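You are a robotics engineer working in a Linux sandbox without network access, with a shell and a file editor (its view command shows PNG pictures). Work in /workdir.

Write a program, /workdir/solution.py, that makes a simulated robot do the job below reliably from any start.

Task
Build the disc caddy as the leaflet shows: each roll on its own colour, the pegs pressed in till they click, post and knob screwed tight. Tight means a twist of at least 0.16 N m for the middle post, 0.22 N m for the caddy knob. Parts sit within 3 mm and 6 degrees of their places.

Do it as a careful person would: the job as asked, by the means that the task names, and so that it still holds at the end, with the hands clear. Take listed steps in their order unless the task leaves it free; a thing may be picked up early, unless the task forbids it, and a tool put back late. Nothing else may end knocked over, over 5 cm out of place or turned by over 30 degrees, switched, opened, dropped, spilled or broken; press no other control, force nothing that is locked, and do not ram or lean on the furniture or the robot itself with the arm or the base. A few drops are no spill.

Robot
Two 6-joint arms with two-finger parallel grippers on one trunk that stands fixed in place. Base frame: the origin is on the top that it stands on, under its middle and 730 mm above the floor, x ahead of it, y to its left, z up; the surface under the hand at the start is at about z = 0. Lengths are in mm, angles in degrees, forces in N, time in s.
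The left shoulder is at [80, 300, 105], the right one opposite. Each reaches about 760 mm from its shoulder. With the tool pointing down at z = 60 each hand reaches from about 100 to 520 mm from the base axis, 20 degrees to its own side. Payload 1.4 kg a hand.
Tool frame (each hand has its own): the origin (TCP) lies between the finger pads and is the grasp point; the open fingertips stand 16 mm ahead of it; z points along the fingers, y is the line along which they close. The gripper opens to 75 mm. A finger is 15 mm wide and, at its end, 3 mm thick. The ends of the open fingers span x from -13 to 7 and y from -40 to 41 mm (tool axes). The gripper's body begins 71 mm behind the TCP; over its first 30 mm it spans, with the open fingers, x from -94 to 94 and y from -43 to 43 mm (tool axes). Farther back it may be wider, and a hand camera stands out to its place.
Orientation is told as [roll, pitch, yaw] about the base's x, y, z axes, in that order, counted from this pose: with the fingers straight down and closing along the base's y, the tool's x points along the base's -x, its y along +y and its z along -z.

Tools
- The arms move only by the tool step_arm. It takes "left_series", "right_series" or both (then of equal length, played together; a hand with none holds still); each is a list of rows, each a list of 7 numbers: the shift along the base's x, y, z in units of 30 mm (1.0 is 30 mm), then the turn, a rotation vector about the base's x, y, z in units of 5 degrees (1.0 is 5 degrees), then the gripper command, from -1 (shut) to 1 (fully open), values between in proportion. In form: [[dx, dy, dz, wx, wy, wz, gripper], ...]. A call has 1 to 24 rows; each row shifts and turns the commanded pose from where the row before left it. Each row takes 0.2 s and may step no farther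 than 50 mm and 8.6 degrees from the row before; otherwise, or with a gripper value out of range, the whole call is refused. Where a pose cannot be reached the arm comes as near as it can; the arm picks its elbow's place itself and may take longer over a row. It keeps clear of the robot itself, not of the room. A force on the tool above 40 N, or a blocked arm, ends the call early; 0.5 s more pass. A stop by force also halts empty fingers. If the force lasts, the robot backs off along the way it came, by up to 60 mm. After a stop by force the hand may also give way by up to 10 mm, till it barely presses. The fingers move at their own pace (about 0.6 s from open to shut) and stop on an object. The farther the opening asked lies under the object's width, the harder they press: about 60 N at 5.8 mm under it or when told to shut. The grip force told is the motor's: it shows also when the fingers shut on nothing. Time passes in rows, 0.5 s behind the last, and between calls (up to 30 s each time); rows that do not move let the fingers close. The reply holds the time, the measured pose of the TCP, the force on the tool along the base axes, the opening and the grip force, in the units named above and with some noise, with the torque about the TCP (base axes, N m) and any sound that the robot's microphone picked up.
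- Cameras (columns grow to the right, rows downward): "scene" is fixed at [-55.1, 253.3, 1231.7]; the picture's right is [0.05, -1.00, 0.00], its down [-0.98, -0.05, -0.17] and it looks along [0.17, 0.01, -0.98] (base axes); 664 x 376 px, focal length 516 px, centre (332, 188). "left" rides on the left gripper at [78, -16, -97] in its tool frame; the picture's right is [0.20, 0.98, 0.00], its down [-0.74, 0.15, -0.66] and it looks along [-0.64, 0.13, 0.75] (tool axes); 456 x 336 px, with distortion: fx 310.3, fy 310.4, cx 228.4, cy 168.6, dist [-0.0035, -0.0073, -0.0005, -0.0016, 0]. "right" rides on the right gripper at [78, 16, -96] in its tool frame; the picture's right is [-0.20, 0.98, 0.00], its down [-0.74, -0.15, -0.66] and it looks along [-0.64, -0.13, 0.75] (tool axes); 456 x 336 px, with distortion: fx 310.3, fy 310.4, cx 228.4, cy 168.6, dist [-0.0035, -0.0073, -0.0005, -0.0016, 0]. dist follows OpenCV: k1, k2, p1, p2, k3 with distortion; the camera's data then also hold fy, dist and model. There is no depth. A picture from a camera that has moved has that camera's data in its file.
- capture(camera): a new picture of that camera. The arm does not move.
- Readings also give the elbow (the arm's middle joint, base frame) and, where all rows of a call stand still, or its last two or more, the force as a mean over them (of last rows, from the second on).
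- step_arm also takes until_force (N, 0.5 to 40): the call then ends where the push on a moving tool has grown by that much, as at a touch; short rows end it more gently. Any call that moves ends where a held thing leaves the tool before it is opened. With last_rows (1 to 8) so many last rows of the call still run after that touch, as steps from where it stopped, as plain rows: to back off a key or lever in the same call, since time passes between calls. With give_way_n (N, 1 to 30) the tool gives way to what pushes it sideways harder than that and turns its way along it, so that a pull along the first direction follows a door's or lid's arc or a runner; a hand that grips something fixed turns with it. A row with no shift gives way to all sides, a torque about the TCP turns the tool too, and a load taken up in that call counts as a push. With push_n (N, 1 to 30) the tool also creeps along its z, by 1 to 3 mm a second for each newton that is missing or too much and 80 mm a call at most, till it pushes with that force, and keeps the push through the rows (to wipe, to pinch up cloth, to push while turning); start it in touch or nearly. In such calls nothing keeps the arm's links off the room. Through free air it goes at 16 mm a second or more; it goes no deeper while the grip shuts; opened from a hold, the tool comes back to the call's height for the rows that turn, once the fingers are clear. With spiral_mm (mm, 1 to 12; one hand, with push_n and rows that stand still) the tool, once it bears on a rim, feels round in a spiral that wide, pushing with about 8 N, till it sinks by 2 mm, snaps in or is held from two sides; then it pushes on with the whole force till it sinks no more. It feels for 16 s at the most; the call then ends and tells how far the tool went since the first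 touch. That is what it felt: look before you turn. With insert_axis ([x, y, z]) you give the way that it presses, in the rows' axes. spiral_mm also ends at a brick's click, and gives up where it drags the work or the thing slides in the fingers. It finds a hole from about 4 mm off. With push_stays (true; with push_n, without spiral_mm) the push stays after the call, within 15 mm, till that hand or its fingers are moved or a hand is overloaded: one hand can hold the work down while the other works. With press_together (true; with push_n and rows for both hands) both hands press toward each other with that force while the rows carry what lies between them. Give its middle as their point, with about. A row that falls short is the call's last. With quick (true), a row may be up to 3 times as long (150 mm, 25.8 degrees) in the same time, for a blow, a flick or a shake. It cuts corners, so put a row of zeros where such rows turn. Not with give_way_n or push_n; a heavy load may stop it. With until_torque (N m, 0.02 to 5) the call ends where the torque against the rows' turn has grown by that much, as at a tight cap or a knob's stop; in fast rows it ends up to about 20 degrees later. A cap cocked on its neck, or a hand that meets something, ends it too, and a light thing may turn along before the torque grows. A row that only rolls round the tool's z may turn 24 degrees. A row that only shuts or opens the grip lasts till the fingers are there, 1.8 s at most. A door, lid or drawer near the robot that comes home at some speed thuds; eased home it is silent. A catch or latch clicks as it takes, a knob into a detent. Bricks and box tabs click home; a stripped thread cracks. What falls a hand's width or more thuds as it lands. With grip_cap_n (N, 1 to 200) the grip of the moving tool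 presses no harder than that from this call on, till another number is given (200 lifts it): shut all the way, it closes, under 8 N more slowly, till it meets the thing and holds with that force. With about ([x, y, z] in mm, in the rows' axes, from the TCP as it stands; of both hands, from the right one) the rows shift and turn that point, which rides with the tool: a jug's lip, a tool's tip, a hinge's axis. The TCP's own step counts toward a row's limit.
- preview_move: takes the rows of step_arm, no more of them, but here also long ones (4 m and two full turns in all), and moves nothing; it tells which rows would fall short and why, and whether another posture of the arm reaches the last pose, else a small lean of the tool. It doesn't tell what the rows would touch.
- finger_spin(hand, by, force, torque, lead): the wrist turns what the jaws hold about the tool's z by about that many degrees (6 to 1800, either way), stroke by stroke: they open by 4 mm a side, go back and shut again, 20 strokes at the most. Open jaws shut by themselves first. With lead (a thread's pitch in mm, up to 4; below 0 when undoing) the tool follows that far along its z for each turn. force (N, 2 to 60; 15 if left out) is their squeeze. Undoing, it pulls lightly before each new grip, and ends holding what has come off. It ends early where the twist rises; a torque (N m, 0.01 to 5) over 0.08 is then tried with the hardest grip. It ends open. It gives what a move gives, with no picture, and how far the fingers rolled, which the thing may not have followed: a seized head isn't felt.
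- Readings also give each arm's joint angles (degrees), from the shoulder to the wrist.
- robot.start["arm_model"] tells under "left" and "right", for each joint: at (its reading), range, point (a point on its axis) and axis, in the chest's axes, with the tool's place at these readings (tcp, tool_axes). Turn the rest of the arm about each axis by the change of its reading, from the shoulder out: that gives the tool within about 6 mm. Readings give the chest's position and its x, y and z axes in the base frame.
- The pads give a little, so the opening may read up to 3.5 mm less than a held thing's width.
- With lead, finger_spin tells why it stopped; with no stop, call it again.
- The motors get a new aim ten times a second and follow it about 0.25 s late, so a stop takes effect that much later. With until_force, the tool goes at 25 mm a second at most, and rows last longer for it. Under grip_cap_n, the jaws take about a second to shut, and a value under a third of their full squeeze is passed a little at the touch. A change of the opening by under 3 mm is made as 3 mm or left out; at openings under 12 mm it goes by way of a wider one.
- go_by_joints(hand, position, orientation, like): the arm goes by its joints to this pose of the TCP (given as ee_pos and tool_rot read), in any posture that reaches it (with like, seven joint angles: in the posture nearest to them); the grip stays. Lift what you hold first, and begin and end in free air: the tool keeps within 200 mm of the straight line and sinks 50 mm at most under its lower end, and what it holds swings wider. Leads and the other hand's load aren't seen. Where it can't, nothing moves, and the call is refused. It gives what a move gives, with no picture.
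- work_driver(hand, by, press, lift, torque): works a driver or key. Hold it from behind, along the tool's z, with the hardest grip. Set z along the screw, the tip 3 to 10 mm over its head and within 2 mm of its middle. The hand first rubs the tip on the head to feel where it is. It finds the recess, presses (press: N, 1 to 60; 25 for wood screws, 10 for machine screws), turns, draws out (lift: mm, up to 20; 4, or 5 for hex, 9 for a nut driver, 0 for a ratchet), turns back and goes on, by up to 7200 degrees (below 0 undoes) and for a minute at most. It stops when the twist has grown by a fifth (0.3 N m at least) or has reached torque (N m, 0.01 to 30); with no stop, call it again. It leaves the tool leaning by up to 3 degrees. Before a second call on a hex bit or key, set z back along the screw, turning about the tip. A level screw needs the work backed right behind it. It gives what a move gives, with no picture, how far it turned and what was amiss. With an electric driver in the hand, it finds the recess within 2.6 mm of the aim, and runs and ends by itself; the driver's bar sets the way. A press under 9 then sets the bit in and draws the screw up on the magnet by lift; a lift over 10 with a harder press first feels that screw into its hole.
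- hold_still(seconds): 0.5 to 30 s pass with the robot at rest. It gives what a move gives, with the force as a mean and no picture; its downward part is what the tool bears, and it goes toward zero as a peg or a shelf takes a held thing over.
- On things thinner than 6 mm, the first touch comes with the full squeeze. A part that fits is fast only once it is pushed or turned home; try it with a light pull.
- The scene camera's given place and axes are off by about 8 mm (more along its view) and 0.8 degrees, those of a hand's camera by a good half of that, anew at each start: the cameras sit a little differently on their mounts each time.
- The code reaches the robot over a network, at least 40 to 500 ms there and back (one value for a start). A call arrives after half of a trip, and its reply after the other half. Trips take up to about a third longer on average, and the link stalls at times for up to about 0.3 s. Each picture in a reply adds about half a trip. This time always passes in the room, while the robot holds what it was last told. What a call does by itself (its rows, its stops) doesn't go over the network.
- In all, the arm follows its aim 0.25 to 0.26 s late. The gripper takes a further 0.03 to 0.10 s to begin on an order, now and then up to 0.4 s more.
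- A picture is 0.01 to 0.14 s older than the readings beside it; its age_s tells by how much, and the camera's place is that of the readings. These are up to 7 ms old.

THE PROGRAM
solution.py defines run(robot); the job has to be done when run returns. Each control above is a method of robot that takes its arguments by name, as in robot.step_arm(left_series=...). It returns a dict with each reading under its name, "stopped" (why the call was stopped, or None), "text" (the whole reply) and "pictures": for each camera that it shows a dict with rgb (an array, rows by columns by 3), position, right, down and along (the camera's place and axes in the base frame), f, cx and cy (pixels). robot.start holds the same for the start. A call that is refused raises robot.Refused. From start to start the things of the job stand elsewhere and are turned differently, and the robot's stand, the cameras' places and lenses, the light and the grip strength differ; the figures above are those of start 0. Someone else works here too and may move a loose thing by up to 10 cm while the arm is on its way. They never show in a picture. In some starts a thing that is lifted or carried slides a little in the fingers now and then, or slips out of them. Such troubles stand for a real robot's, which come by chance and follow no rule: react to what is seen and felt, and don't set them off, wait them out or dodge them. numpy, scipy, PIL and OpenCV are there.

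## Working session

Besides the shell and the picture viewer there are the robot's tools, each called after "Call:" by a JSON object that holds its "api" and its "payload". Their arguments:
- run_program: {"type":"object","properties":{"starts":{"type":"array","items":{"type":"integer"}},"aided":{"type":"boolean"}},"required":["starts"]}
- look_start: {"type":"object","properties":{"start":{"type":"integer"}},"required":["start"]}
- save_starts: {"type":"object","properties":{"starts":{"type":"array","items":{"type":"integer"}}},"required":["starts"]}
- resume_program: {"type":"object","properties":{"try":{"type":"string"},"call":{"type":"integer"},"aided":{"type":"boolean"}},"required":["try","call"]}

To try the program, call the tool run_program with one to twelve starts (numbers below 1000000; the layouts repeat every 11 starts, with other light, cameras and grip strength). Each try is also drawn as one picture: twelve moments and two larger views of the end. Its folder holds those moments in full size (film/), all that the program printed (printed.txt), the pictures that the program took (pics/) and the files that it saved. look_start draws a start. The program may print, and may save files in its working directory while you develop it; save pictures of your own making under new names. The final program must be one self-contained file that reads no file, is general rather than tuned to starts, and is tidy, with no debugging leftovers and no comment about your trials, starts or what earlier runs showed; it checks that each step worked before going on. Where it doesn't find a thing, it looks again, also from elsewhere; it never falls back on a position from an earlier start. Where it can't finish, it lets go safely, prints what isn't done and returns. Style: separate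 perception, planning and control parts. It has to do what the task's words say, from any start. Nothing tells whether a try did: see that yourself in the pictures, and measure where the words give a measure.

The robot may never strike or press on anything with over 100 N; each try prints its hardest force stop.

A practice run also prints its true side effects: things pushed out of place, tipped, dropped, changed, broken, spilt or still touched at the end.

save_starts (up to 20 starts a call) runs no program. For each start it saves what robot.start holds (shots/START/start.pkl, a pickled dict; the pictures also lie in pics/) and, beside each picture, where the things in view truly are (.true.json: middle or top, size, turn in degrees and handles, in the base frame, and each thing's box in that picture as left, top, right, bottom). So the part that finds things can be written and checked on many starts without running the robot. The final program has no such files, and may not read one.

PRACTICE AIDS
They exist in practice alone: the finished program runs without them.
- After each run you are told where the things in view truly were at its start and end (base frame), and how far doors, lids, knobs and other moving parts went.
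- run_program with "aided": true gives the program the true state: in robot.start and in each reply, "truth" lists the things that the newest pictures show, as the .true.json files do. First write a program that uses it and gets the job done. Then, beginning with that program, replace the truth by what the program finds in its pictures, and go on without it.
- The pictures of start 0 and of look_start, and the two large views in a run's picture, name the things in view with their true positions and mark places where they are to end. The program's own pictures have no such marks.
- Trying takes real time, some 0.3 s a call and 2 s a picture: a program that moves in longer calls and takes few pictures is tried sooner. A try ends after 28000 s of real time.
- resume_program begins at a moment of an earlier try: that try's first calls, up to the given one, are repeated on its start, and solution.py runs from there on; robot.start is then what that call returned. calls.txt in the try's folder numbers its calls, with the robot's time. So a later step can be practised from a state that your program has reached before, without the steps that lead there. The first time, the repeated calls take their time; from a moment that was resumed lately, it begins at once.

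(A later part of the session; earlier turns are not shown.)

View /workdir/tmp/a.png

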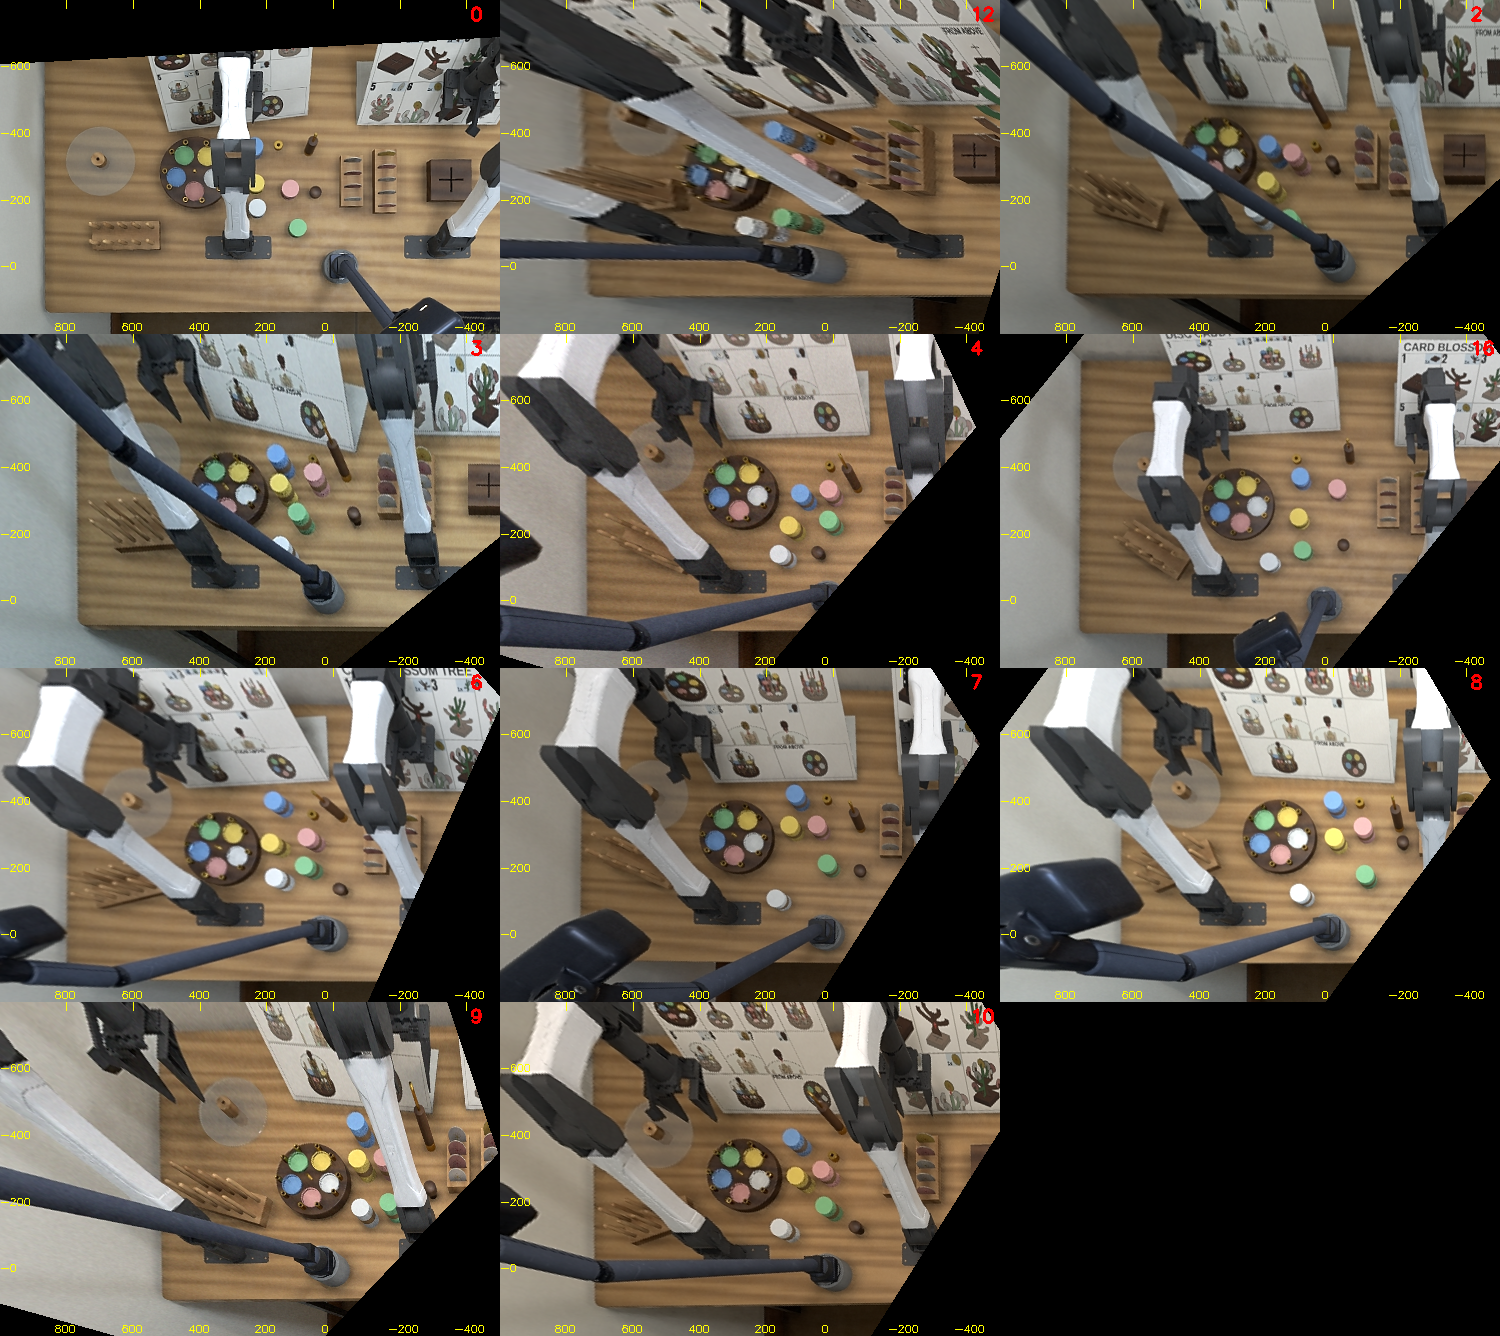

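```bash
cd /workdir && ls && wc -l src/*.py && cat src/00_head.py src/10_geometry.py
```

```text
__pycache__
dev.py
devba.py
devlog.py
explib.py
m1.py
m2.py
m3.py
m4.py
mk.sh
mont.py
old
pics
runs
shots
solution.py
src
start0
t4.py
t5.py
t6.py
t7.py
t8.py
t9.py
tmp
x1.py
   14 src/00_head.py
  220 src/10_geometry.py
  222 src/20_vision.py
   84 src/25_search.py
  153 src/30_models.py
   71 src/35_world.py
  112 src/50_planning.py
  112 src/60_control.py
  988 total
"""Build the disc caddy: post, five rolls, ten pegs, lid, collar, knob."""

import copy
import functools
import itertools
import math
from dataclasses import dataclass, field

import cv2
import numpy as np
from scipy.optimize import least_squares
from scipy.spatial.transform import Rotation


# ======================================================================================
# Geometry and kinematics (mm, degrees; a pose is a 4 x 4 matrix)
# ======================================================================================

UP = np.array([0.0, 0.0, 1.0])
TOOL_DOWN = np.diag([-1.0, 1.0, -1.0])
JOINT_RANGE = np.array([[-148, 173], [-88, 118], [2, 175], [-88, 88], [2, 178], [-118, 118]], float)
UPPER_ARM, FOREARM, WRIST = 264.0, np.array([245.0, 0.0, 60.0]), 74.0
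WRIST_TO_TCP = np.array([-44.05, 0.0, -166.3])


def rot_x(angle):
    c, s = math.cos(math.radians(angle)), math.sin(math.radians(angle))
    return np.array([[1, 0, 0], [0, c, -s], [0, s, c]])


def rot_y(angle):
    c, s = math.cos(math.radians(angle)), math.sin(math.radians(angle))
    return np.array([[c, 0, s], [0, 1, 0], [-s, 0, c]])


def rot_z(angle):
    c, s = math.cos(math.radians(angle)), math.sin(math.radians(angle))
    return np.array([[c, -s, 0], [s, c, 0], [0, 0, 1]])


def turn(rotvec):
    return cv2.Rodrigues(np.radians(np.asarray(rotvec, float)))[0]


def turn_vector(rotation):
    return Rotation.from_matrix(rotation).as_rotvec(degrees=True)


def pose_of(position=(0, 0, 0), rotation=None):
    pose = np.eye(4)
    pose[:3, 3] = position
    if rotation is not None:
        pose[:3, :3] = rotation
    return pose


def inverse(pose):
    return pose_of(-pose[:3, :3].T @ pose[:3, 3], pose[:3, :3].T)


def carry(pose, points):
    return np.asarray(points, float) @ pose[:3, :3].T + pose[:3, 3]


def shifted(pose, shift):
    return pose_of(pose[:3, 3] + shift, pose[:3, :3])


def raised(pose, height):
    return shifted(pose, height * UP)


def nudged(pose, step):
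    """The pose shifted by step[:3] and turned about its own origin by step[3:]."""
    return pose_of(pose[:3, 3] + step[:3], turn(step[3:]) @ pose[:3, :3])


def difference(pose, origin):
    """The step for which nudged(origin, step) is pose."""
    return np.r_[pose[:3, 3] - origin[:3, 3], turn_vector(pose[:3, :3] @ origin[:3, :3].T)]


def swung(pose, centre, rotation):
    """The pose turned about a point."""
    return pose_of(centre + rotation @ (pose[:3, 3] - centre), rotation @ pose[:3, :3])


def length(vector):
    return float(np.linalg.norm(vector))


def unit(vectors):
    vectors = np.asarray(vectors, float)
    return vectors / np.maximum(np.linalg.norm(vectors, axis=-1, keepdims=True), 1e-9)


def heading(vector):
    return math.degrees(math.atan2(vector[1], vector[0]))


def polar(radius, angle):
    return radius * rot_z(angle)[:, 0]


def lean_of(pose):
    """The angle between the z axis of a pose and the vertical."""
    return math.degrees(math.acos(np.clip(pose[2, 2], -1, 1)))


def tool_pose(position, yaw, pitch=0.0):
    """A tool that closes level, faces along yaw, and whose fingers point ahead by pitch."""
    return pose_of(position, rot_z(yaw) @ rot_y(-pitch) @ TOOL_DOWN)


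class Chain:
    """The nominal kinematics of one arm."""

    def __init__(self, side):
        self.sign = 1.0 if side == "left" else -1.0
        self.foot = np.array([60.0, 300.0 * self.sign, 105.0])

    def frames(self, q):
        """The tool pose, a point on each joint's axis, and the axes."""
        s = self.sign
        r1 = rot_z(-s * q[0])
        r4 = r1 @ rot_y(q[1] + q[2] + q[3] - 180)
        r5 = r4 @ rot_x(s * (q[4] - 90))
        r6 = r5 @ rot_z(s * q[5])
        shoulder = self.foot + 20 * r1[:, 0]
        elbow = shoulder + r1 @ rot_y(q[1])[:, 2] * UPPER_ARM
        wrist = elbow + r1 @ rot_y(q[1] + q[2] - 90) @ FOREARM
        hub = wrist - WRIST * r4[:, 2]
        points = np.array([self.foot, shoulder, elbow, wrist, hub, hub])
        axes = np.array([-s * UP, r1[:, 1], r1[:, 1], r1[:, 1], s * r4[:, 0], s * r5[:, 2]])
        return pose_of(hub + r6 @ WRIST_TO_TCP, r6 @ TOOL_DOWN), points, axes

    def forward(self, q):
        return self.frames(q)[0]

    def inverse(self, pose):
        """The joint angles for a tool pose (limits not checked), or None if it is too far."""
        r6 = pose[:3, :3] @ TOOL_DOWN
        hub = pose[:3, 3] - r6 @ WRIST_TO_TCP - self.foot
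        swing = heading(hub)
        m = rot_z(-swing) @ r6
        pitch = math.degrees(math.atan2(m[0, 2], m[2, 2]))
        roll = -math.degrees(math.asin(np.clip(m[1, 2], -1, 1)))
        spin = math.degrees(math.atan2(m[1, 0], m[1, 1]))
        out, _, up = rot_z(-swing) @ hub + WRIST * rot_y(pitch)[:, 2] - [20, 0, 0]
        fore = length(FOREARM)
        cosine = (out ** 2 + up ** 2 - UPPER_ARM ** 2 - fore ** 2) / (2 * UPPER_ARM * fore)
        if abs(cosine) > 1:
            return None
        bend = math.acos(cosine)
        q2 = math.degrees(math.atan2(out, up) - math.atan2(fore * math.sin(bend), UPPER_ARM + fore * cosine))
        q3 = math.degrees(bend + math.atan2(FOREARM[2], FOREARM[0]))
        s = self.sign
        return np.array([-s * swing, q2, q3, pitch + 180 - q2 - q3, 90 + s * roll, s * spin])

    def jacobian(self, q):
        """The tool's shift (mm) and turn (degrees) for one degree of each joint."""
        pose, points, axes = self.frames(q)
        return np.vstack([np.radians(np.cross(axes, pose[:3, 3] - points)).T, axes.T])

    def weight_torques(self, q):
        """Roughly what the arm's own weight asks of each joint, in N m."""
        pose, points, axes = self.frames(q)
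        torques = np.zeros(6)
        masses = [(1.4, (points[1] + points[2]) / 2, 2), (1.0, (points[2] + points[3]) / 2, 3),
                  (0.4, points[3], 3), (0.4, points[4], 4), (0.9, carry(pose, [-30, 0, -95]), 6)]
        for mass, centre, count in masses:
            lever = centre - points[:count]
            torques[:count] += 0.00981 * mass * (axes[:count, 1] * lever[:, 0] - axes[:count, 0] * lever[:, 1])
        return torques


def joint_margin(q):
    """How far the joints are from their ends and the elbow from being stretched, in degrees."""
    if q is None:
        return -90.0
    return float(min((q - JOINT_RANGE[:, 0]).min(), (JOINT_RANGE[:, 1] - q).min(), (q[2] - 30) / 2))


class ArmModel:
    """Where tool and camera truly are at given joint readings: offsets, sag and the camera's mount."""

    ERROR_SPREAD = np.r_[np.full(6, 2.5), 0.2, 0.2, 1.0, 1.0]

    def __init__(self, chain, mount, errors=np.zeros(10)):
        self.chain, self.mount, self.errors = chain, mount, errors

    def joint_errors(self, q):
        return self.errors[:6] + np.r_[0, self.errors[6:], 0] * self.chain.weight_torques(q)

    def tool(self, q):
        return self.chain.forward(q + self.joint_errors(q))

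    def camera(self, q):
        return self.tool(q) @ self.mount

    def angles(self, tool):
        """The readings at which the tool truly has this pose, or None."""
        q = self.chain.inverse(tool)
        return None if q is None else q - self.joint_errors(q - self.joint_errors(q))

    def margin(self, tool):
        return joint_margin(self.angles(tool))

    def bearing(self, point):
        return heading(point - self.chain.foot)

    def calibrated(self, sightings):
        """The model that best explains (readings, pose of one level thing as the camera saw it) pairs.

        Also gives that thing's pose and each sighting's misfit in units of its expected noise."""
        def model_of(x):
            return ArmModel(self.chain, pose_of(x[10:13], turn(x[13:16])) @ self.mount, x[:10])

        def level_pose(x):
            return pose_of(x[16:19], rot_z(x[19]))

        def misfits(x):
            model, pose = model_of(x), level_pose(x)
            return np.array([difference(model.camera(q) @ seen, pose) for q, seen in sightings]) / noise

        noise = np.array([0.6, 0.6, 0.4, 0.12, 0.12, 0.18])
        spread = np.r_[self.ERROR_SPREAD, np.full(3, 0.4), np.full(3, 0.3)]
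        first = self.camera(sightings[0][0]) @ sightings[0][1]
        guess = np.r_[self.errors, np.zeros(6), first[:2, 3], 0, heading(first[:3, 0])]
        x = least_squares(lambda x: np.r_[misfits(x).ravel(), x[:16] / spread, x[18] / 0.5],
                          guess, loss="soft_l1", f_scale=1.5, max_nfev=40).x
        return model_of(x), level_pose(x), abs(misfits(x)).max(1)
```

```bash
cd /workdir && cat src/20_vision.py src/25_search.py
```

```text
# ======================================================================================
# Perception: pictures, and fitting the outlines of known shapes to them
# ======================================================================================

FAINT_EDGE = 4.0


def sample(image, pixels):
    """Bilinear look-up of an image at an array of (column, row) pairs."""
    flat = np.asarray(pixels, np.float32).reshape(-1, 2)
    count = len(flat)
    grid = np.pad(flat, ((0, -count % 512 + 512 * (count == 0)), (0, 0))).reshape(-1, 512, 2)
    values = cv2.remap(image, grid, None, cv2.INTER_LINEAR, borderMode=cv2.BORDER_REPLICATE)
    return values.reshape(-1, *image.shape[2:])[:count].reshape(np.shape(pixels)[:-1] + image.shape[2:])


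def told_camera_pose(picture):
    u, _, vt = np.linalg.svd(np.array([picture["right"], picture["down"], picture["along"]]).T)
    return pose_of(picture["position"], u @ vt)


class View:
    """A picture with its camera's lens and pose, and a mask of the pixels that the hand hides."""

    def __init__(self, picture, pose=None):
        self.rgb = np.asarray(picture["rgb"], np.float32)
        self.pose = told_camera_pose(picture) if pose is None else pose
        self.focal = np.array([picture["f"], picture.get("fy", picture["f"])], float)
        self.centre = np.array([picture["cx"], picture["cy"]], float)
        self.distortion = np.asarray(picture.get("dist", np.zeros(5)), float)
        self.hidden = np.zeros(self.rgb.shape[:2], np.uint8)
        self.angles = None

    @property
    def eye(self):
        return self.pose[:3, 3]

    def seen_from(self, pose):
        """The same picture, with another pose of its camera and nothing masked."""
        view = copy.copy(self)
        view.pose, view.hidden = pose, np.zeros_like(self.hidden)
        return view

    def tones(self):
        """Log brightness, red over green, and yellow over blue."""
        logs = np.log(cv2.GaussianBlur(self.rgb, (0, 0), 0.8) + 6)
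        return logs @ np.array([[1 / 3, 1, 0.5], [1 / 3, -1, 0.5], [1 / 3, 0, -1]], np.float32)

    def hide(self, solids):
        """Mask convex sets of points, such as the pieces of the hand."""
        for points in solids:
            pixels = self.project(points[self.local(points)[:, 2] > 5])
            if len(pixels) >= 3:
                cv2.fillConvexPoly(self.hidden, cv2.convexHull(np.round(pixels).astype(np.int32)), 1)
        self.hidden = cv2.dilate(self.hidden, np.ones((7, 7), np.uint8))

    def local(self, points):
        return (points - self.eye) @ self.pose[:3, :3]

    def project(self, points):
        local = self.local(points)
        depth = np.maximum(local[..., 2], 1.0)
        x, y = np.clip(local[..., 0] / depth, -20, 20), np.clip(local[..., 1] / depth, -20, 20)
        k1, k2, p1, p2, k3 = self.distortion
        r2 = np.minimum(x * x + y * y, 1.5)
        k = 1 + r2 * (k1 + r2 * (k2 + r2 * k3))
        bent = np.stack([x * k + 2 * p1 * x * y + p2 * (r2 + 2 * x * x),
                         y * k + 2 * p2 * x * y + p1 * (r2 + 2 * y * y)], -1)
        return bent * self.focal + self.centre

    def shows(self, pixels, border=3):
        """Which pixels lie in the picture and are not hidden by the hand."""
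        rows, columns = self.hidden.shape
        u, v = pixels[..., 0], pixels[..., 1]
        inside = (u >= border) & (u < columns - border) & (v >= border) & (v < rows - border)
        free = self.hidden[np.clip(v, 0, rows - 1).astype(int), np.clip(u, 0, columns - 1).astype(int)] == 0
        return inside & free

    def pixel_rates(self, points, normals):
        """By how many pixels each point moves along its normal for a millimetre along each axis."""
        local = self.local(points)
        scaled = normals * self.focal / local[:, 2:]
        along = -(scaled * local[:, :2]).sum(1) / local[:, 2]
        return np.c_[scaled, along] @ self.pose[:3, :3].T


def outline(view, shape, pose, others=(), spacing=3.0):
    """The visible points of a shape's outlines: place, pixel, outward normal, expected contrast."""
    found = []
    for index, piece in enumerate(shape.pieces):
        world = carry(pose, piece.points)
        ahead = view.local(world)[:, 2] > 8
        if ahead.sum() < 3:
            continue
        own, pixels = piece.points[ahead], view.project(world[ahead])
        ring = cv2.convexHull(pixels.astype(np.float32), returnPoints=False).ravel()
        ring = np.r_[ring, ring[0]]
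        edges = np.diff(pixels[ring], axis=0)
        run = np.r_[0, np.cumsum(np.linalg.norm(edges, axis=1) + 1e-9)]
        count = int(np.clip(run[-1] / spacing, 8, 400))
        stops = (np.arange(count) + 0.5) * run[-1] / count
        k = np.searchsorted(run, stops) - 1
        share = ((stops - run[k]) / (run[k + 1] - run[k]))[:, None]
        points = own[ring[k]] * (1 - share) + own[ring[k + 1]] * share
        keep = (points[:, 2] >= piece.span[0]) & (points[:, 2] <= piece.span[1])
        normals = unit(edges[k][:, ::-1] * [1, -1])
        found.append(np.c_[points, normals, np.tile(piece.contrast, (count, 1)), np.full(count, index)][keep])
    table = np.vstack(found) if found else np.zeros((0, 9))
    points = carry(pose, table[:, :3])
    pixels = view.project(points)
    keep = view.shows(pixels)
    keep[keep] = ~shape.blocks(pose, points[keep], view.eye, -0.4)
    for other in others:
        keep[keep] = ~other.shape.blocks(other.pose, points[keep], view.eye, 1.5)
    return Outline(points[keep], pixels[keep], table[keep, 3:5], table[keep, 5:8], table[keep, 8].astype(int))


@dataclass
class Outline:
    points: np.ndarray
    pixels: np.ndarray
    normals: np.ndarray
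    contrast: np.ndarray
    piece: np.ndarray


def edge_strength(steps, contrast):
    """The size of colour steps along the expected contrast, or in any colour where none is expected."""
    contrast = contrast.reshape(len(contrast), *[1] * (steps.ndim - 2), 3)
    return np.where(contrast.any(-1), (steps * contrast).sum(-1), np.linalg.norm(steps, axis=-1))


def nearest_edges(view, line, reach):
    """For each outline point, the distance in pixels to the picture's edge, and that edge's strength."""
    offsets = np.arange(-reach - 1.5, reach + 1.51, 0.5)
    across = line.pixels[:, None] + line.normals[:, None] * offsets[:, None]
    along = (line.normals[:, ::-1] * [1, -1])[:, None]
    profile = sum(sample(view.rgb, across + k * along) for k in (-1.5, -0.5, 0.5, 1.5)) / 4
    steps = (profile[:, 4:] - profile[:, :-4] + profile[:, 3:-1] - profile[:, 1:-3]) / 2
    strength, offsets = edge_strength(steps, line.contrast), offsets[2:-2]
    before, middle, after = strength[:, :-2], strength[:, 1:-1], strength[:, 2:]
    peaks = np.where((middle >= before) & (middle >= after) & (middle > 0), middle, 0)
    best = np.argmax(peaks * np.exp(-0.7 * (offsets[1:-1] / reach) ** 2), axis=1)
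    pick = np.arange(len(best)), best
    bend = np.minimum(before[pick] - 2 * middle[pick] + after[pick], -1e-6)
    return offsets[1:-1][best] + 0.25 * (before[pick] - after[pick]) / bend, peaks[pick]


@dataclass
class Fit:
    """A fitted pose, what the picture alone tells about it, and how much of the outline agrees."""
    pose: np.ndarray
    information: np.ndarray
    support: float
    count: int


def fit_pose(view, shape, pose, spread, others=(), reaches=(6, 4, 3, 2, 2), axes=None, start=None):
    """Fit a shape's pose to the picture's edges. spread is the doubt about pose along and about axes."""
    basis = np.kron(np.eye(2), np.eye(3) if axes is None else axes)
    prior = basis @ np.diag(np.asarray(spread, float) ** -2.0) @ basis.T
    fit = Fit(pose if start is None else start, np.zeros((6, 6)), 0.0, 0)
    for reach in reaches:
        line = outline(view, shape, fit.pose, others)
        if len(line.points) < 8:
            return Fit(pose, np.zeros((6, 6)), 0.0, 0)
        gap, strength = nearest_edges(view, line, reach)
        rates = view.pixel_rates(line.points, line.normals)
        rates = np.c_[rates, np.radians(np.cross(line.points - fit.pose[:3, 3], rates))]
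        trust = np.clip((strength - FAINT_EDGE / 2) / (3 * FAINT_EDGE), 0, 1)
        drift, step = difference(fit.pose, pose), np.zeros(6)
        for tolerance in (reach / 2, reach / 3, reach / 4, reach / 4):
            weight = trust / (1 + ((gap - rates @ step) / tolerance) ** 2)
            information = rates.T @ (rates * weight[:, None])
            step = np.linalg.solve(information + prior, rates.T @ (weight * gap) - prior @ drift)
        agrees = (abs(gap - rates @ step) < 1.0) & (strength > FAINT_EDGE)
        fit = Fit(nudged(fit.pose, step), information, float(agrees.mean()), int(agrees.sum()))
    return fit


@dataclass
class Piece:
    """A convex set of points whose outline shows as an edge, between the heights of span."""
    points: np.ndarray
    contrast: tuple = (0.0, 0.0, 0.0)
    span: tuple = (-np.inf, np.inf)


def turned_piece(profile, centre=(0, 0), **keywords):
    """A body of revolution from (radius, height) pairs."""
    count = int(12 * math.sqrt(max(radius for radius, _ in profile)))
    angles = np.arange(count) * 2 * np.pi / count
    rings = [np.c_[centre[0] + r * np.cos(angles), centre[1] + r * np.sin(angles), np.full(count, z)]
             for r, z in profile]
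    return Piece(np.vstack(rings), **keywords)


@dataclass
class Shape:
    """Outline pieces, and cylinders (x, y, radius, bottom, top) that stand for the solid."""
    pieces: list
    cylinders: list = field(default_factory=list)

    def blocks(self, pose, points, eye, grow):
        """Which points this shape hides from the eye."""
        back = inverse(pose)
        start = carry(back, points)
        ray = carry(back, eye) - start
        rise = np.where(abs(ray[:, 2]) < 1e-6, 1e-6, ray[:, 2])
        flat = np.maximum((ray[:, :2] ** 2).sum(1), 1e-9)
        hidden = np.zeros(len(points), bool)
        for x, y, radius, bottom, top in self.cylinders:
            ends = (np.array([[bottom + 0.3], [top + min(grow, 0.5)]]) - start[:, 2]) / rise
            first, last = np.maximum(ends.min(0), 0), np.minimum(ends.max(0), 1)
            offset = start[:, :2] - [x, y]
            nearest = np.clip(-(offset * ray[:, :2]).sum(1) / flat, first, last)
            distance = np.linalg.norm(offset + nearest[:, None] * ray[:, :2], axis=1)
            hidden |= (last > first) & (distance < radius + grow)
        return hidden


# ======================================================================================
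# Perception: searching the table
# ======================================================================================

@dataclass
class Probe:
    """Pairs of points on the two sides of a thing's outline, and the tone expected on the inner side.

    Its x axis points to the camera, unless the thing's own heading is searched for."""
    inside: np.ndarray
    outside: np.ndarray
    tones: np.ndarray

    @staticmethod
    def of(pairs):
        return Probe(*(np.array(column, float) for column in zip(*pairs)))

    def thinned(self, stride):
        return Probe(self.inside[::stride], self.outside[::stride], self.tones[::stride])


def side_pairs(radius, heights, tone, gap):
    front = math.sqrt(radius ** 2 - (radius - gap) ** 2)
    return [((front, side * (radius - gap), z), (0, side * (radius + gap), z), tone)
            for z in heights for side in (-1, 1)]


def rim_pairs(radius, height, angles, tone, gap, centre=(0, 0, 0)):
    middle = np.add(centre, height * UP)
    return [(middle + polar(radius - gap, a), middle + polar(radius + gap, a), tone) for a in angles]


def seam_pairs(radius, inner, outer, tone):
    """Pairs above each other on the side of a cylinder that faces the camera."""
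    return [(polar(radius, a) + inner * UP, polar(radius, a) + outer * UP, tone) for a in (-40, 0, 40)]


def table_spots(low, high, step):
    xs, ys = np.arange(low[0], high[0], step), np.arange(low[1], high[1], step)
    return np.stack(np.meshgrid(xs, ys, indexing="ij"), -1).reshape(-1, 2).astype(np.float32)


def probe_scores(views, probe, spots, headings=None):
    """How well a probe fits at each spot, from 0 to 1, over the views that show the spot."""
    spread = np.array([0.5, 0.1, 0.1]) + np.outer(abs(probe.tones[:, 2]), [0, 0.02, 0.2])
    total, weight = np.zeros(len(spots)), np.full(len(spots), 0.25)
    for view in views:
        feet = np.c_[spots, np.full(len(spots), probe.inside[:, 2].mean())]
        pixels, depth = view.project(feet), view.local(feet)[:, 2]
        near = np.flatnonzero((depth > 40) & (abs(pixels - view.centre) < view.centre + 40).all(1))
        towards = view.eye[:2] - spots[near]
        angles = np.arctan2(towards[:, 1], towards[:, 0]) if headings is None else np.radians(headings[near])
        cos, sin = np.cos(angles)[:, None], np.sin(angles)[:, None]
        inner, outer = (view.project(np.stack([spots[near, :1] + cos * x - sin * y,
                                               spots[near, 1:] + sin * x + cos * y, z + 0 * cos], -1))
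                        for x, y, z in (probe.inside.T, probe.outside.T))
        seen = view.shows(inner) & view.shows(outer)
        inner, outer = sample(view.tones, inner), sample(view.tones, outer)
        likeness = np.exp(-0.5 * (((inner - probe.tones) / spread) ** 2).sum(-1))
        step = 1 - np.exp(-(((inner - outer) / [0.2, 0.1, 0.12]) ** 2).sum(-1))
        sharpness = np.clip(view.focal[0] / depth[near], 0, 1) ** 2 if len(views) > 1 else 1.0
        total[near] += sharpness * (likeness * step * seen).mean(1)
        weight[near] += sharpness * seen.mean(1)
    return total / weight


def sifted_scores(views, probe, spots, share=0.05):
    """probe_scores for the spots that look best at a first glance, and 0 for the others."""
    glance = probe_scores(views, probe.thinned(5), spots)
    best = np.argsort(-glance)[:max(int(share * len(spots)), 300)]
    scores = np.zeros(len(spots))
    scores[best] = probe_scores(views, probe, spots[best])
    return scores


def peaks(scores, spots, apart, count):
    """The indices of the best spots that lie apart."""
    scores, found = scores.copy(), []
    while len(found) < count and scores.max() > 0:
        found.append(int(scores.argmax()))
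        scores[np.linalg.norm(spots - spots[found[-1]], axis=1) < apart] = 0
    return found
```

```bash
cd /workdir && cat src/30_models.py src/35_world.py
```

```text
# ======================================================================================
# The shapes of the hand and of the kit (origin at the foot of a thing, z up)
# ======================================================================================

FULL_OPENING = 75.0
PAD = np.array([-1.0, 0.0, 10.0])
# z, least x, greatest x, and the inner and outer face measured from half the opening
FINGER_LEVELS = [(16.2, -4.5, 6.4, 0.1, 2.9), (2.9, -16.6, 6.4, 0.1, 5.2), (-10.8, -29.3, 6.5, 1.0, 7.6),
                 (-28.0, -45.2, 6.6, 2.1, 14.7), (-45.0, -94.0, 7.0, 2.5, 24.0), (-71.0, -94.0, 7.0, 2.5, 24.0)]
# The ranges of x, y and z of the gripper's body, its camera and the wrist
HAND_BOXES = [((-94, 7), (-43, 43), (-101, -66)), ((62, 102), (-30, 30), (-120, -92)),
              ((-80, 62), (-30, 30), (-140, -108)), ((-140, -10), (-32, 32), (-195, -140))]


def finger_sections(opening):
    """The fingers as 2 x 2 x 2 arrays of corners, tips first."""
    return [np.array([[[(x, side * (opening / 2 + y), level[0]) for y in level[3:]] for x in level[1:3]]
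                      for level in pair])
            for pair in zip(FINGER_LEVELS, FINGER_LEVELS[1:]) for side in (-1, 1)]


def hand_sections(opening):
    boxes = [np.array(list(itertools.product(*box)), float).reshape(2, 2, 2, 3) for box in HAND_BOXES]
    return finger_sections(opening) + boxes


@functools.lru_cache
def hand_points(opening):
    """Points all over the surface of the hand."""
    points = []
    for corners in hand_sections(opening):
        sizes = [np.linalg.norm(np.diff(corners, axis=axis), axis=-1).max() for axis in range(3)]
        blends = [np.linspace([1, 0], [0, 1], int(size / 9) + 2) for size in sizes]
        grid = np.einsum("ai,bj,ck,ijkd->abcd", *blends, corners)
        skin = np.ones(grid.shape[:3], bool)
        skin[1:-1, 1:-1, 1:-1] = False
        points.append(grid[skin])
    return np.vstack(points)


def finger_shape(opening):
    """The outline of the dark fingers' ends, without their outer rear corners, which are cut away."""
    ends = [corners.reshape(8, 3)[[0, 2, 3, 4, 6, 7]] for corners in finger_sections(opening)[:6]]
    spans = [(3.5, 99), (-10, 2.3), (-27, -11.5)]
    return Shape([Piece(end, tuple(unit([1, 0.9, 0.7])), spans[k // 2]) for k, end in enumerate(ends)])


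COLOURS = {"green": (80, 140, 95), "blue": (80, 120, 180), "pink": (190, 135, 140),
           "white": (190, 195, 205), "yellow": (190, 170, 60)}
TONES = {"green": (4.8, -0.36, 0.11), "blue": (4.85, -0.29, -0.4), "pink": (4.95, 0.25, 0.13),
         "white": (5.2, -0.03, -0.02), "yellow": (4.95, 0.1, 0.68),
         "walnut top": (4.1, 0.15, 0.19), "walnut side": (3.45, 0.29, 0.48),
         "brass top": (4.7, 0.19, 0.85), "brass side": (3.95, 0.38, 1.3), "bore": (3.2, 0.35, 0.7),
         "band": (3.95, 0.26, 0.53), "beech": (4.35, 0.22, 0.45), "under the lid": (4.65, 0.07, 0.15)}

BASE_TOP, SOCKET_TOP, STUD_TOP = 22.0, 34.9, 36.0
POCKETS = {colour: polar(57.8, 72 * k) for k, colour in enumerate(COLOURS)}
SOCKETS = [polar(88.0, 72 * k + side * 15.92) for k in range(5) for side in (-1, 1)]
RACK_HOLES = [np.array([40.0 * k, 24.0 * side, 8.0]) for k in range(-2, 3) for side in (-1, 1)]


def base_shape():
    pieces = [turned_piece([(105.25, 0), (105.25, 21.15)], contrast=unit([1, 0.8, 0.4]), span=(18, 99))]
    from_brass = unit([-0.7, -0.7, 0.5])
    pieces.append(turned_piece([(3.45, BASE_TOP), (3.45, STUD_TOP)], contrast=from_brass))
    for colour, centre in POCKETS.items():
        to_wood = unit(np.subtract((60, 45, 45), COLOURS[colour]))
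        pieces.append(turned_piece([(28.25, 26.2), (28.25, 26.65)], centre, contrast=to_wood))
    for centre in SOCKETS:
        pieces.append(turned_piece([(5.07, SOCKET_TOP)], centre, contrast=unit([1, 0.8, 0.1])))
        pieces.append(turned_piece([(6.75, BASE_TOP), (6.75, SOCKET_TOP)], centre, contrast=from_brass))
    return Shape(pieces, [(0, 0, 104, 0, 20.5)] + [(x, y, 6.75, BASE_TOP, SOCKET_TOP) for x, y, _ in SOCKETS])


def base_probe(filled):
    """The colours round the base: its pockets, or the tops of the rolls that stand in them."""
    return Probe.of([pair for colour, centre in POCKETS.items() for pair in rim_pairs(
        *((25, 70) if colour in filled else (28, 26)), range(0, 360, 45), TONES[colour], 7, centre)])


BASE_SHAPE = base_shape()
BASE_EDGE = Probe.of(rim_pairs(105, 21, range(0, 360, 12), TONES["walnut top"], 7))
RACK_SHAPE = Shape([Piece(np.array([(x, y, 18.0) for x in (-100.2, 100.2) for y in (-42.1, 42.1)]))])


@dataclass
class Kind:
    """What a sort of part looks like and how it is taken."""
    name: str
    shape: Shape
    probe: Probe
    grip_height: float
    grip_width: float
    squeeze: float
    pitches: tuple

    @property
    def height(self):
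        return max(cylinder[4] for cylinder in self.shape.cylinders)


def roll_kind(colour):
    top, side = TONES[colour], np.subtract(TONES[colour], (0.6, 0, 0))
    shape = Shape([turned_piece([(25, 0), (25, 48)])] + [turned_piece([(25, z)]) for z in (17, 31, 48)],
                  [(0, 0, 25, 0, 48)])
    probe = Probe.of(side_pairs(25, (8, 39), side, 4) + rim_pairs(25, 48, range(60, 301, 30), top, 5)
                     + seam_pairs(25, 24, 39, TONES["band"]) + seam_pairs(25, 39, 24, side)
                     + seam_pairs(25, 9, 24, side))
    return Kind(colour + " roll", shape, probe, 36, 50, 20, (8, 0, 16, 24))


ROLLS = {colour: roll_kind(colour) for colour in COLOURS}
POST = Kind(
    "post",
    Shape([turned_piece([(13.9, 0), (13.9, 94.5)]), turned_piece([(13.9, 14)]), turned_piece([(4, 94), (4, 143)])],
          [(0, 0, 13.9, 0, 94), (0, 0, 4, 94, 143)]),
    Probe.of(side_pairs(14, range(22, 90, 12), TONES["walnut side"], 4) + side_pairs(14, (7,), TONES["brass side"], 4)
             + seam_pairs(14, 7, 22, TONES["brass side"]) + seam_pairs(14, 22, 7, TONES["walnut side"])
             + side_pairs(4, (108, 124), TONES["brass side"], 4)),
    76, 28, 200, (0, 8, 16))
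PEG = Kind(
    "peg",
    Shape([turned_piece([(6, 10)] + [(6 * math.cos(a), 75 + 6 * math.sin(a)) for a in np.linspace(0, 1.5, 6)])],
          [(0, 0, 4.8, 0, 10), (0, 0, 6, 10, 76), (0, 0, 3, 76, 80)]),
    Probe.of(side_pairs(6, range(18, 76, 8), TONES["beech"], 2.5)
             + [((0, y, 78), (-5, 2 * y, 84), TONES["beech"]) for y in (-2, 0, 2)]),
    62, 12, 200, (0, 8, 16))
LID = Kind(
    "lid",
    Shape([turned_piece([(103.7, 0), (103.7, 5)]), turned_piece([(20, 5), (20, 26)]), turned_piece([(20, 26)]),
           turned_piece([(4.5, 26)])], [(0, 0, 20, 5, 26)]),
    Probe.of(rim_pairs(104, 4, range(0, 360, 24), TONES["under the lid"], 7)
             + rim_pairs(20, 26, range(90, 271, 30), TONES["beech"], 5)
             + [(polar(30, a) + 4 * UP, polar(20, a) + 15 * UP, TONES["under the lid"]) for a in range(-60, 61, 20)]),
    16, 40, 200, (20, 24, 16, 28))
COLLAR = Kind(
    "collar",
    Shape([turned_piece([(13, 0), (13, 15.5)]), turned_piece([(4.4, 16)])], [(0, 0, 13, 0, 16)]),
    Probe.of(side_pairs(13, (4, 10), TONES["brass side"], 3) + rim_pairs(13, 16, range(90, 271, 45), TONES["brass top"], 4)
             + [(polar(13, a) + 6 * UP, polar(19, a), TONES["brass side"]) for a in (-40, 0, 40)]
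             + [((0, 0, 16), (0, y, 16), TONES["bore"]) for y in (-9, 9)]),
    11, 26, 200, (20, 24, 16, 28))
KNOB = Kind(
    "knob",
    Shape([turned_piece([(11.7, 0), (11.7, 16)]),
           turned_piece([(16.5, 16), (17.9, 21), (17.8, 29), (13, 34.5), (5, 37)])],
          [(0, 0, 11.7, 0, 16), (0, 0, 16.5, 16, 30), (0, 0, 8, 30, 35.5)]),
    Probe.of(side_pairs(18, (20, 26), TONES["walnut side"], 4) + side_pairs(12, (3,), TONES["walnut side"], 4)
             + [(polar(9, a) + 35 * UP, polar(24, a) + 32 * UP, TONES["walnut top"]) for a in range(100, 261, 40)]
             + [(polar(12, a) + 5 * UP, polar(19, a), TONES["walnut side"]) for a in (-40, 0, 40)]),
    25, 36, 200, (20, 24, 16, 28))


# ======================================================================================
# Perception: what stands where
# ======================================================================================

TABLE_LOW, TABLE_HIGH = (-40.0, -620.0), (620.0, 860.0)
CLUTTER_HEIGHT = 65.0


@dataclass(eq=False)
class Thing:
    shape: Shape
    pose: np.ndarray = None

    @property
    def position(self):
        return self.pose[:3, 3]


@dataclass(eq=False)
class Part(Thing):
    """A part of the kit, with its place on the base."""
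    kind: Kind = None
    seat: np.ndarray = None
    mounted: bool = False

    @staticmethod
    def of(kind, seat):
        return Part(kind.shape, None, kind, None if seat is None else np.array(seat, float))


def standing(spot, yaw=0.0):
    return pose_of((spot[0], spot[1], 0), rot_z(yaw))


def find_mount(views, mount, opening):
    """Where the camera sits on the hand, from the fingers' outline in its pictures."""
    shape, shifts = finger_shape(opening), []
    for view in views:
        view = view.seen_from(mount)
        starts = [pose_of(mount[:3, :2] @ shift) for shift in itertools.product((0, -7, 7), repeat=2)]
        fit = max((fit_pose(view, shape, np.eye(4), [6, 6, 6, 0.02, 0.02, 0.02], reaches=(16, 12, 8, 5, 3, 2, 2),
                            start=start) for start in starts), key=lambda fit: fit.support)
        shifts.append((fit.support, fit.pose[:3, 3]))
    best = max(support for support, _ in shifts)
    return shifted(mount, -np.median([shift for support, shift in shifts if support > 0.9 * best], axis=0))


def search_base(views, filled=()):
    """The likeliest level pose of the base, and its score."""
    spots = table_spots(TABLE_LOW, TABLE_HIGH, 5)
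    centres = spots[np.argsort(-sifted_scores(views, BASE_EDGE, spots))[:250]]
    headings = np.arange(0, 360, 6.0)
    centres, headings = np.repeat(centres, len(headings), 0), np.tile(headings, len(centres))
    scores = probe_scores(views, base_probe(filled), centres, headings)
    return standing(centres[scores.argmax()], headings[scores.argmax()]), float(scores.max())


def search_rack(views, spots, holes):
    """The likeliest pose of the rack with pegs in these holes, and its score. spots is a 2.5 mm grid."""
    rows = len(np.unique(spots[:, 0]))
    pegs = sifted_scores(views, Probe(PEG.probe.inside + 8 * UP, PEG.probe.outside + 8 * UP, PEG.probe.tones), spots)
    pegs = cv2.dilate(pegs.reshape(rows, -1).astype(np.float32), np.ones((2, 2)))
    padded, best = np.pad(pegs, 40), (None, 0.0)
    for yaw in range(0, 360, 2):
        corners = np.round(np.array(holes) @ rot_z(yaw).T / 2.5).astype(int) + 40
        total = sum(padded[i:i + pegs.shape[0], j:j + pegs.shape[1]] for i, j, _ in corners) / len(holes)
        if total.max() > best[1]:
            best = standing(spots[total.argmax()] - 1.25, yaw), float(total.max())
    return best
```

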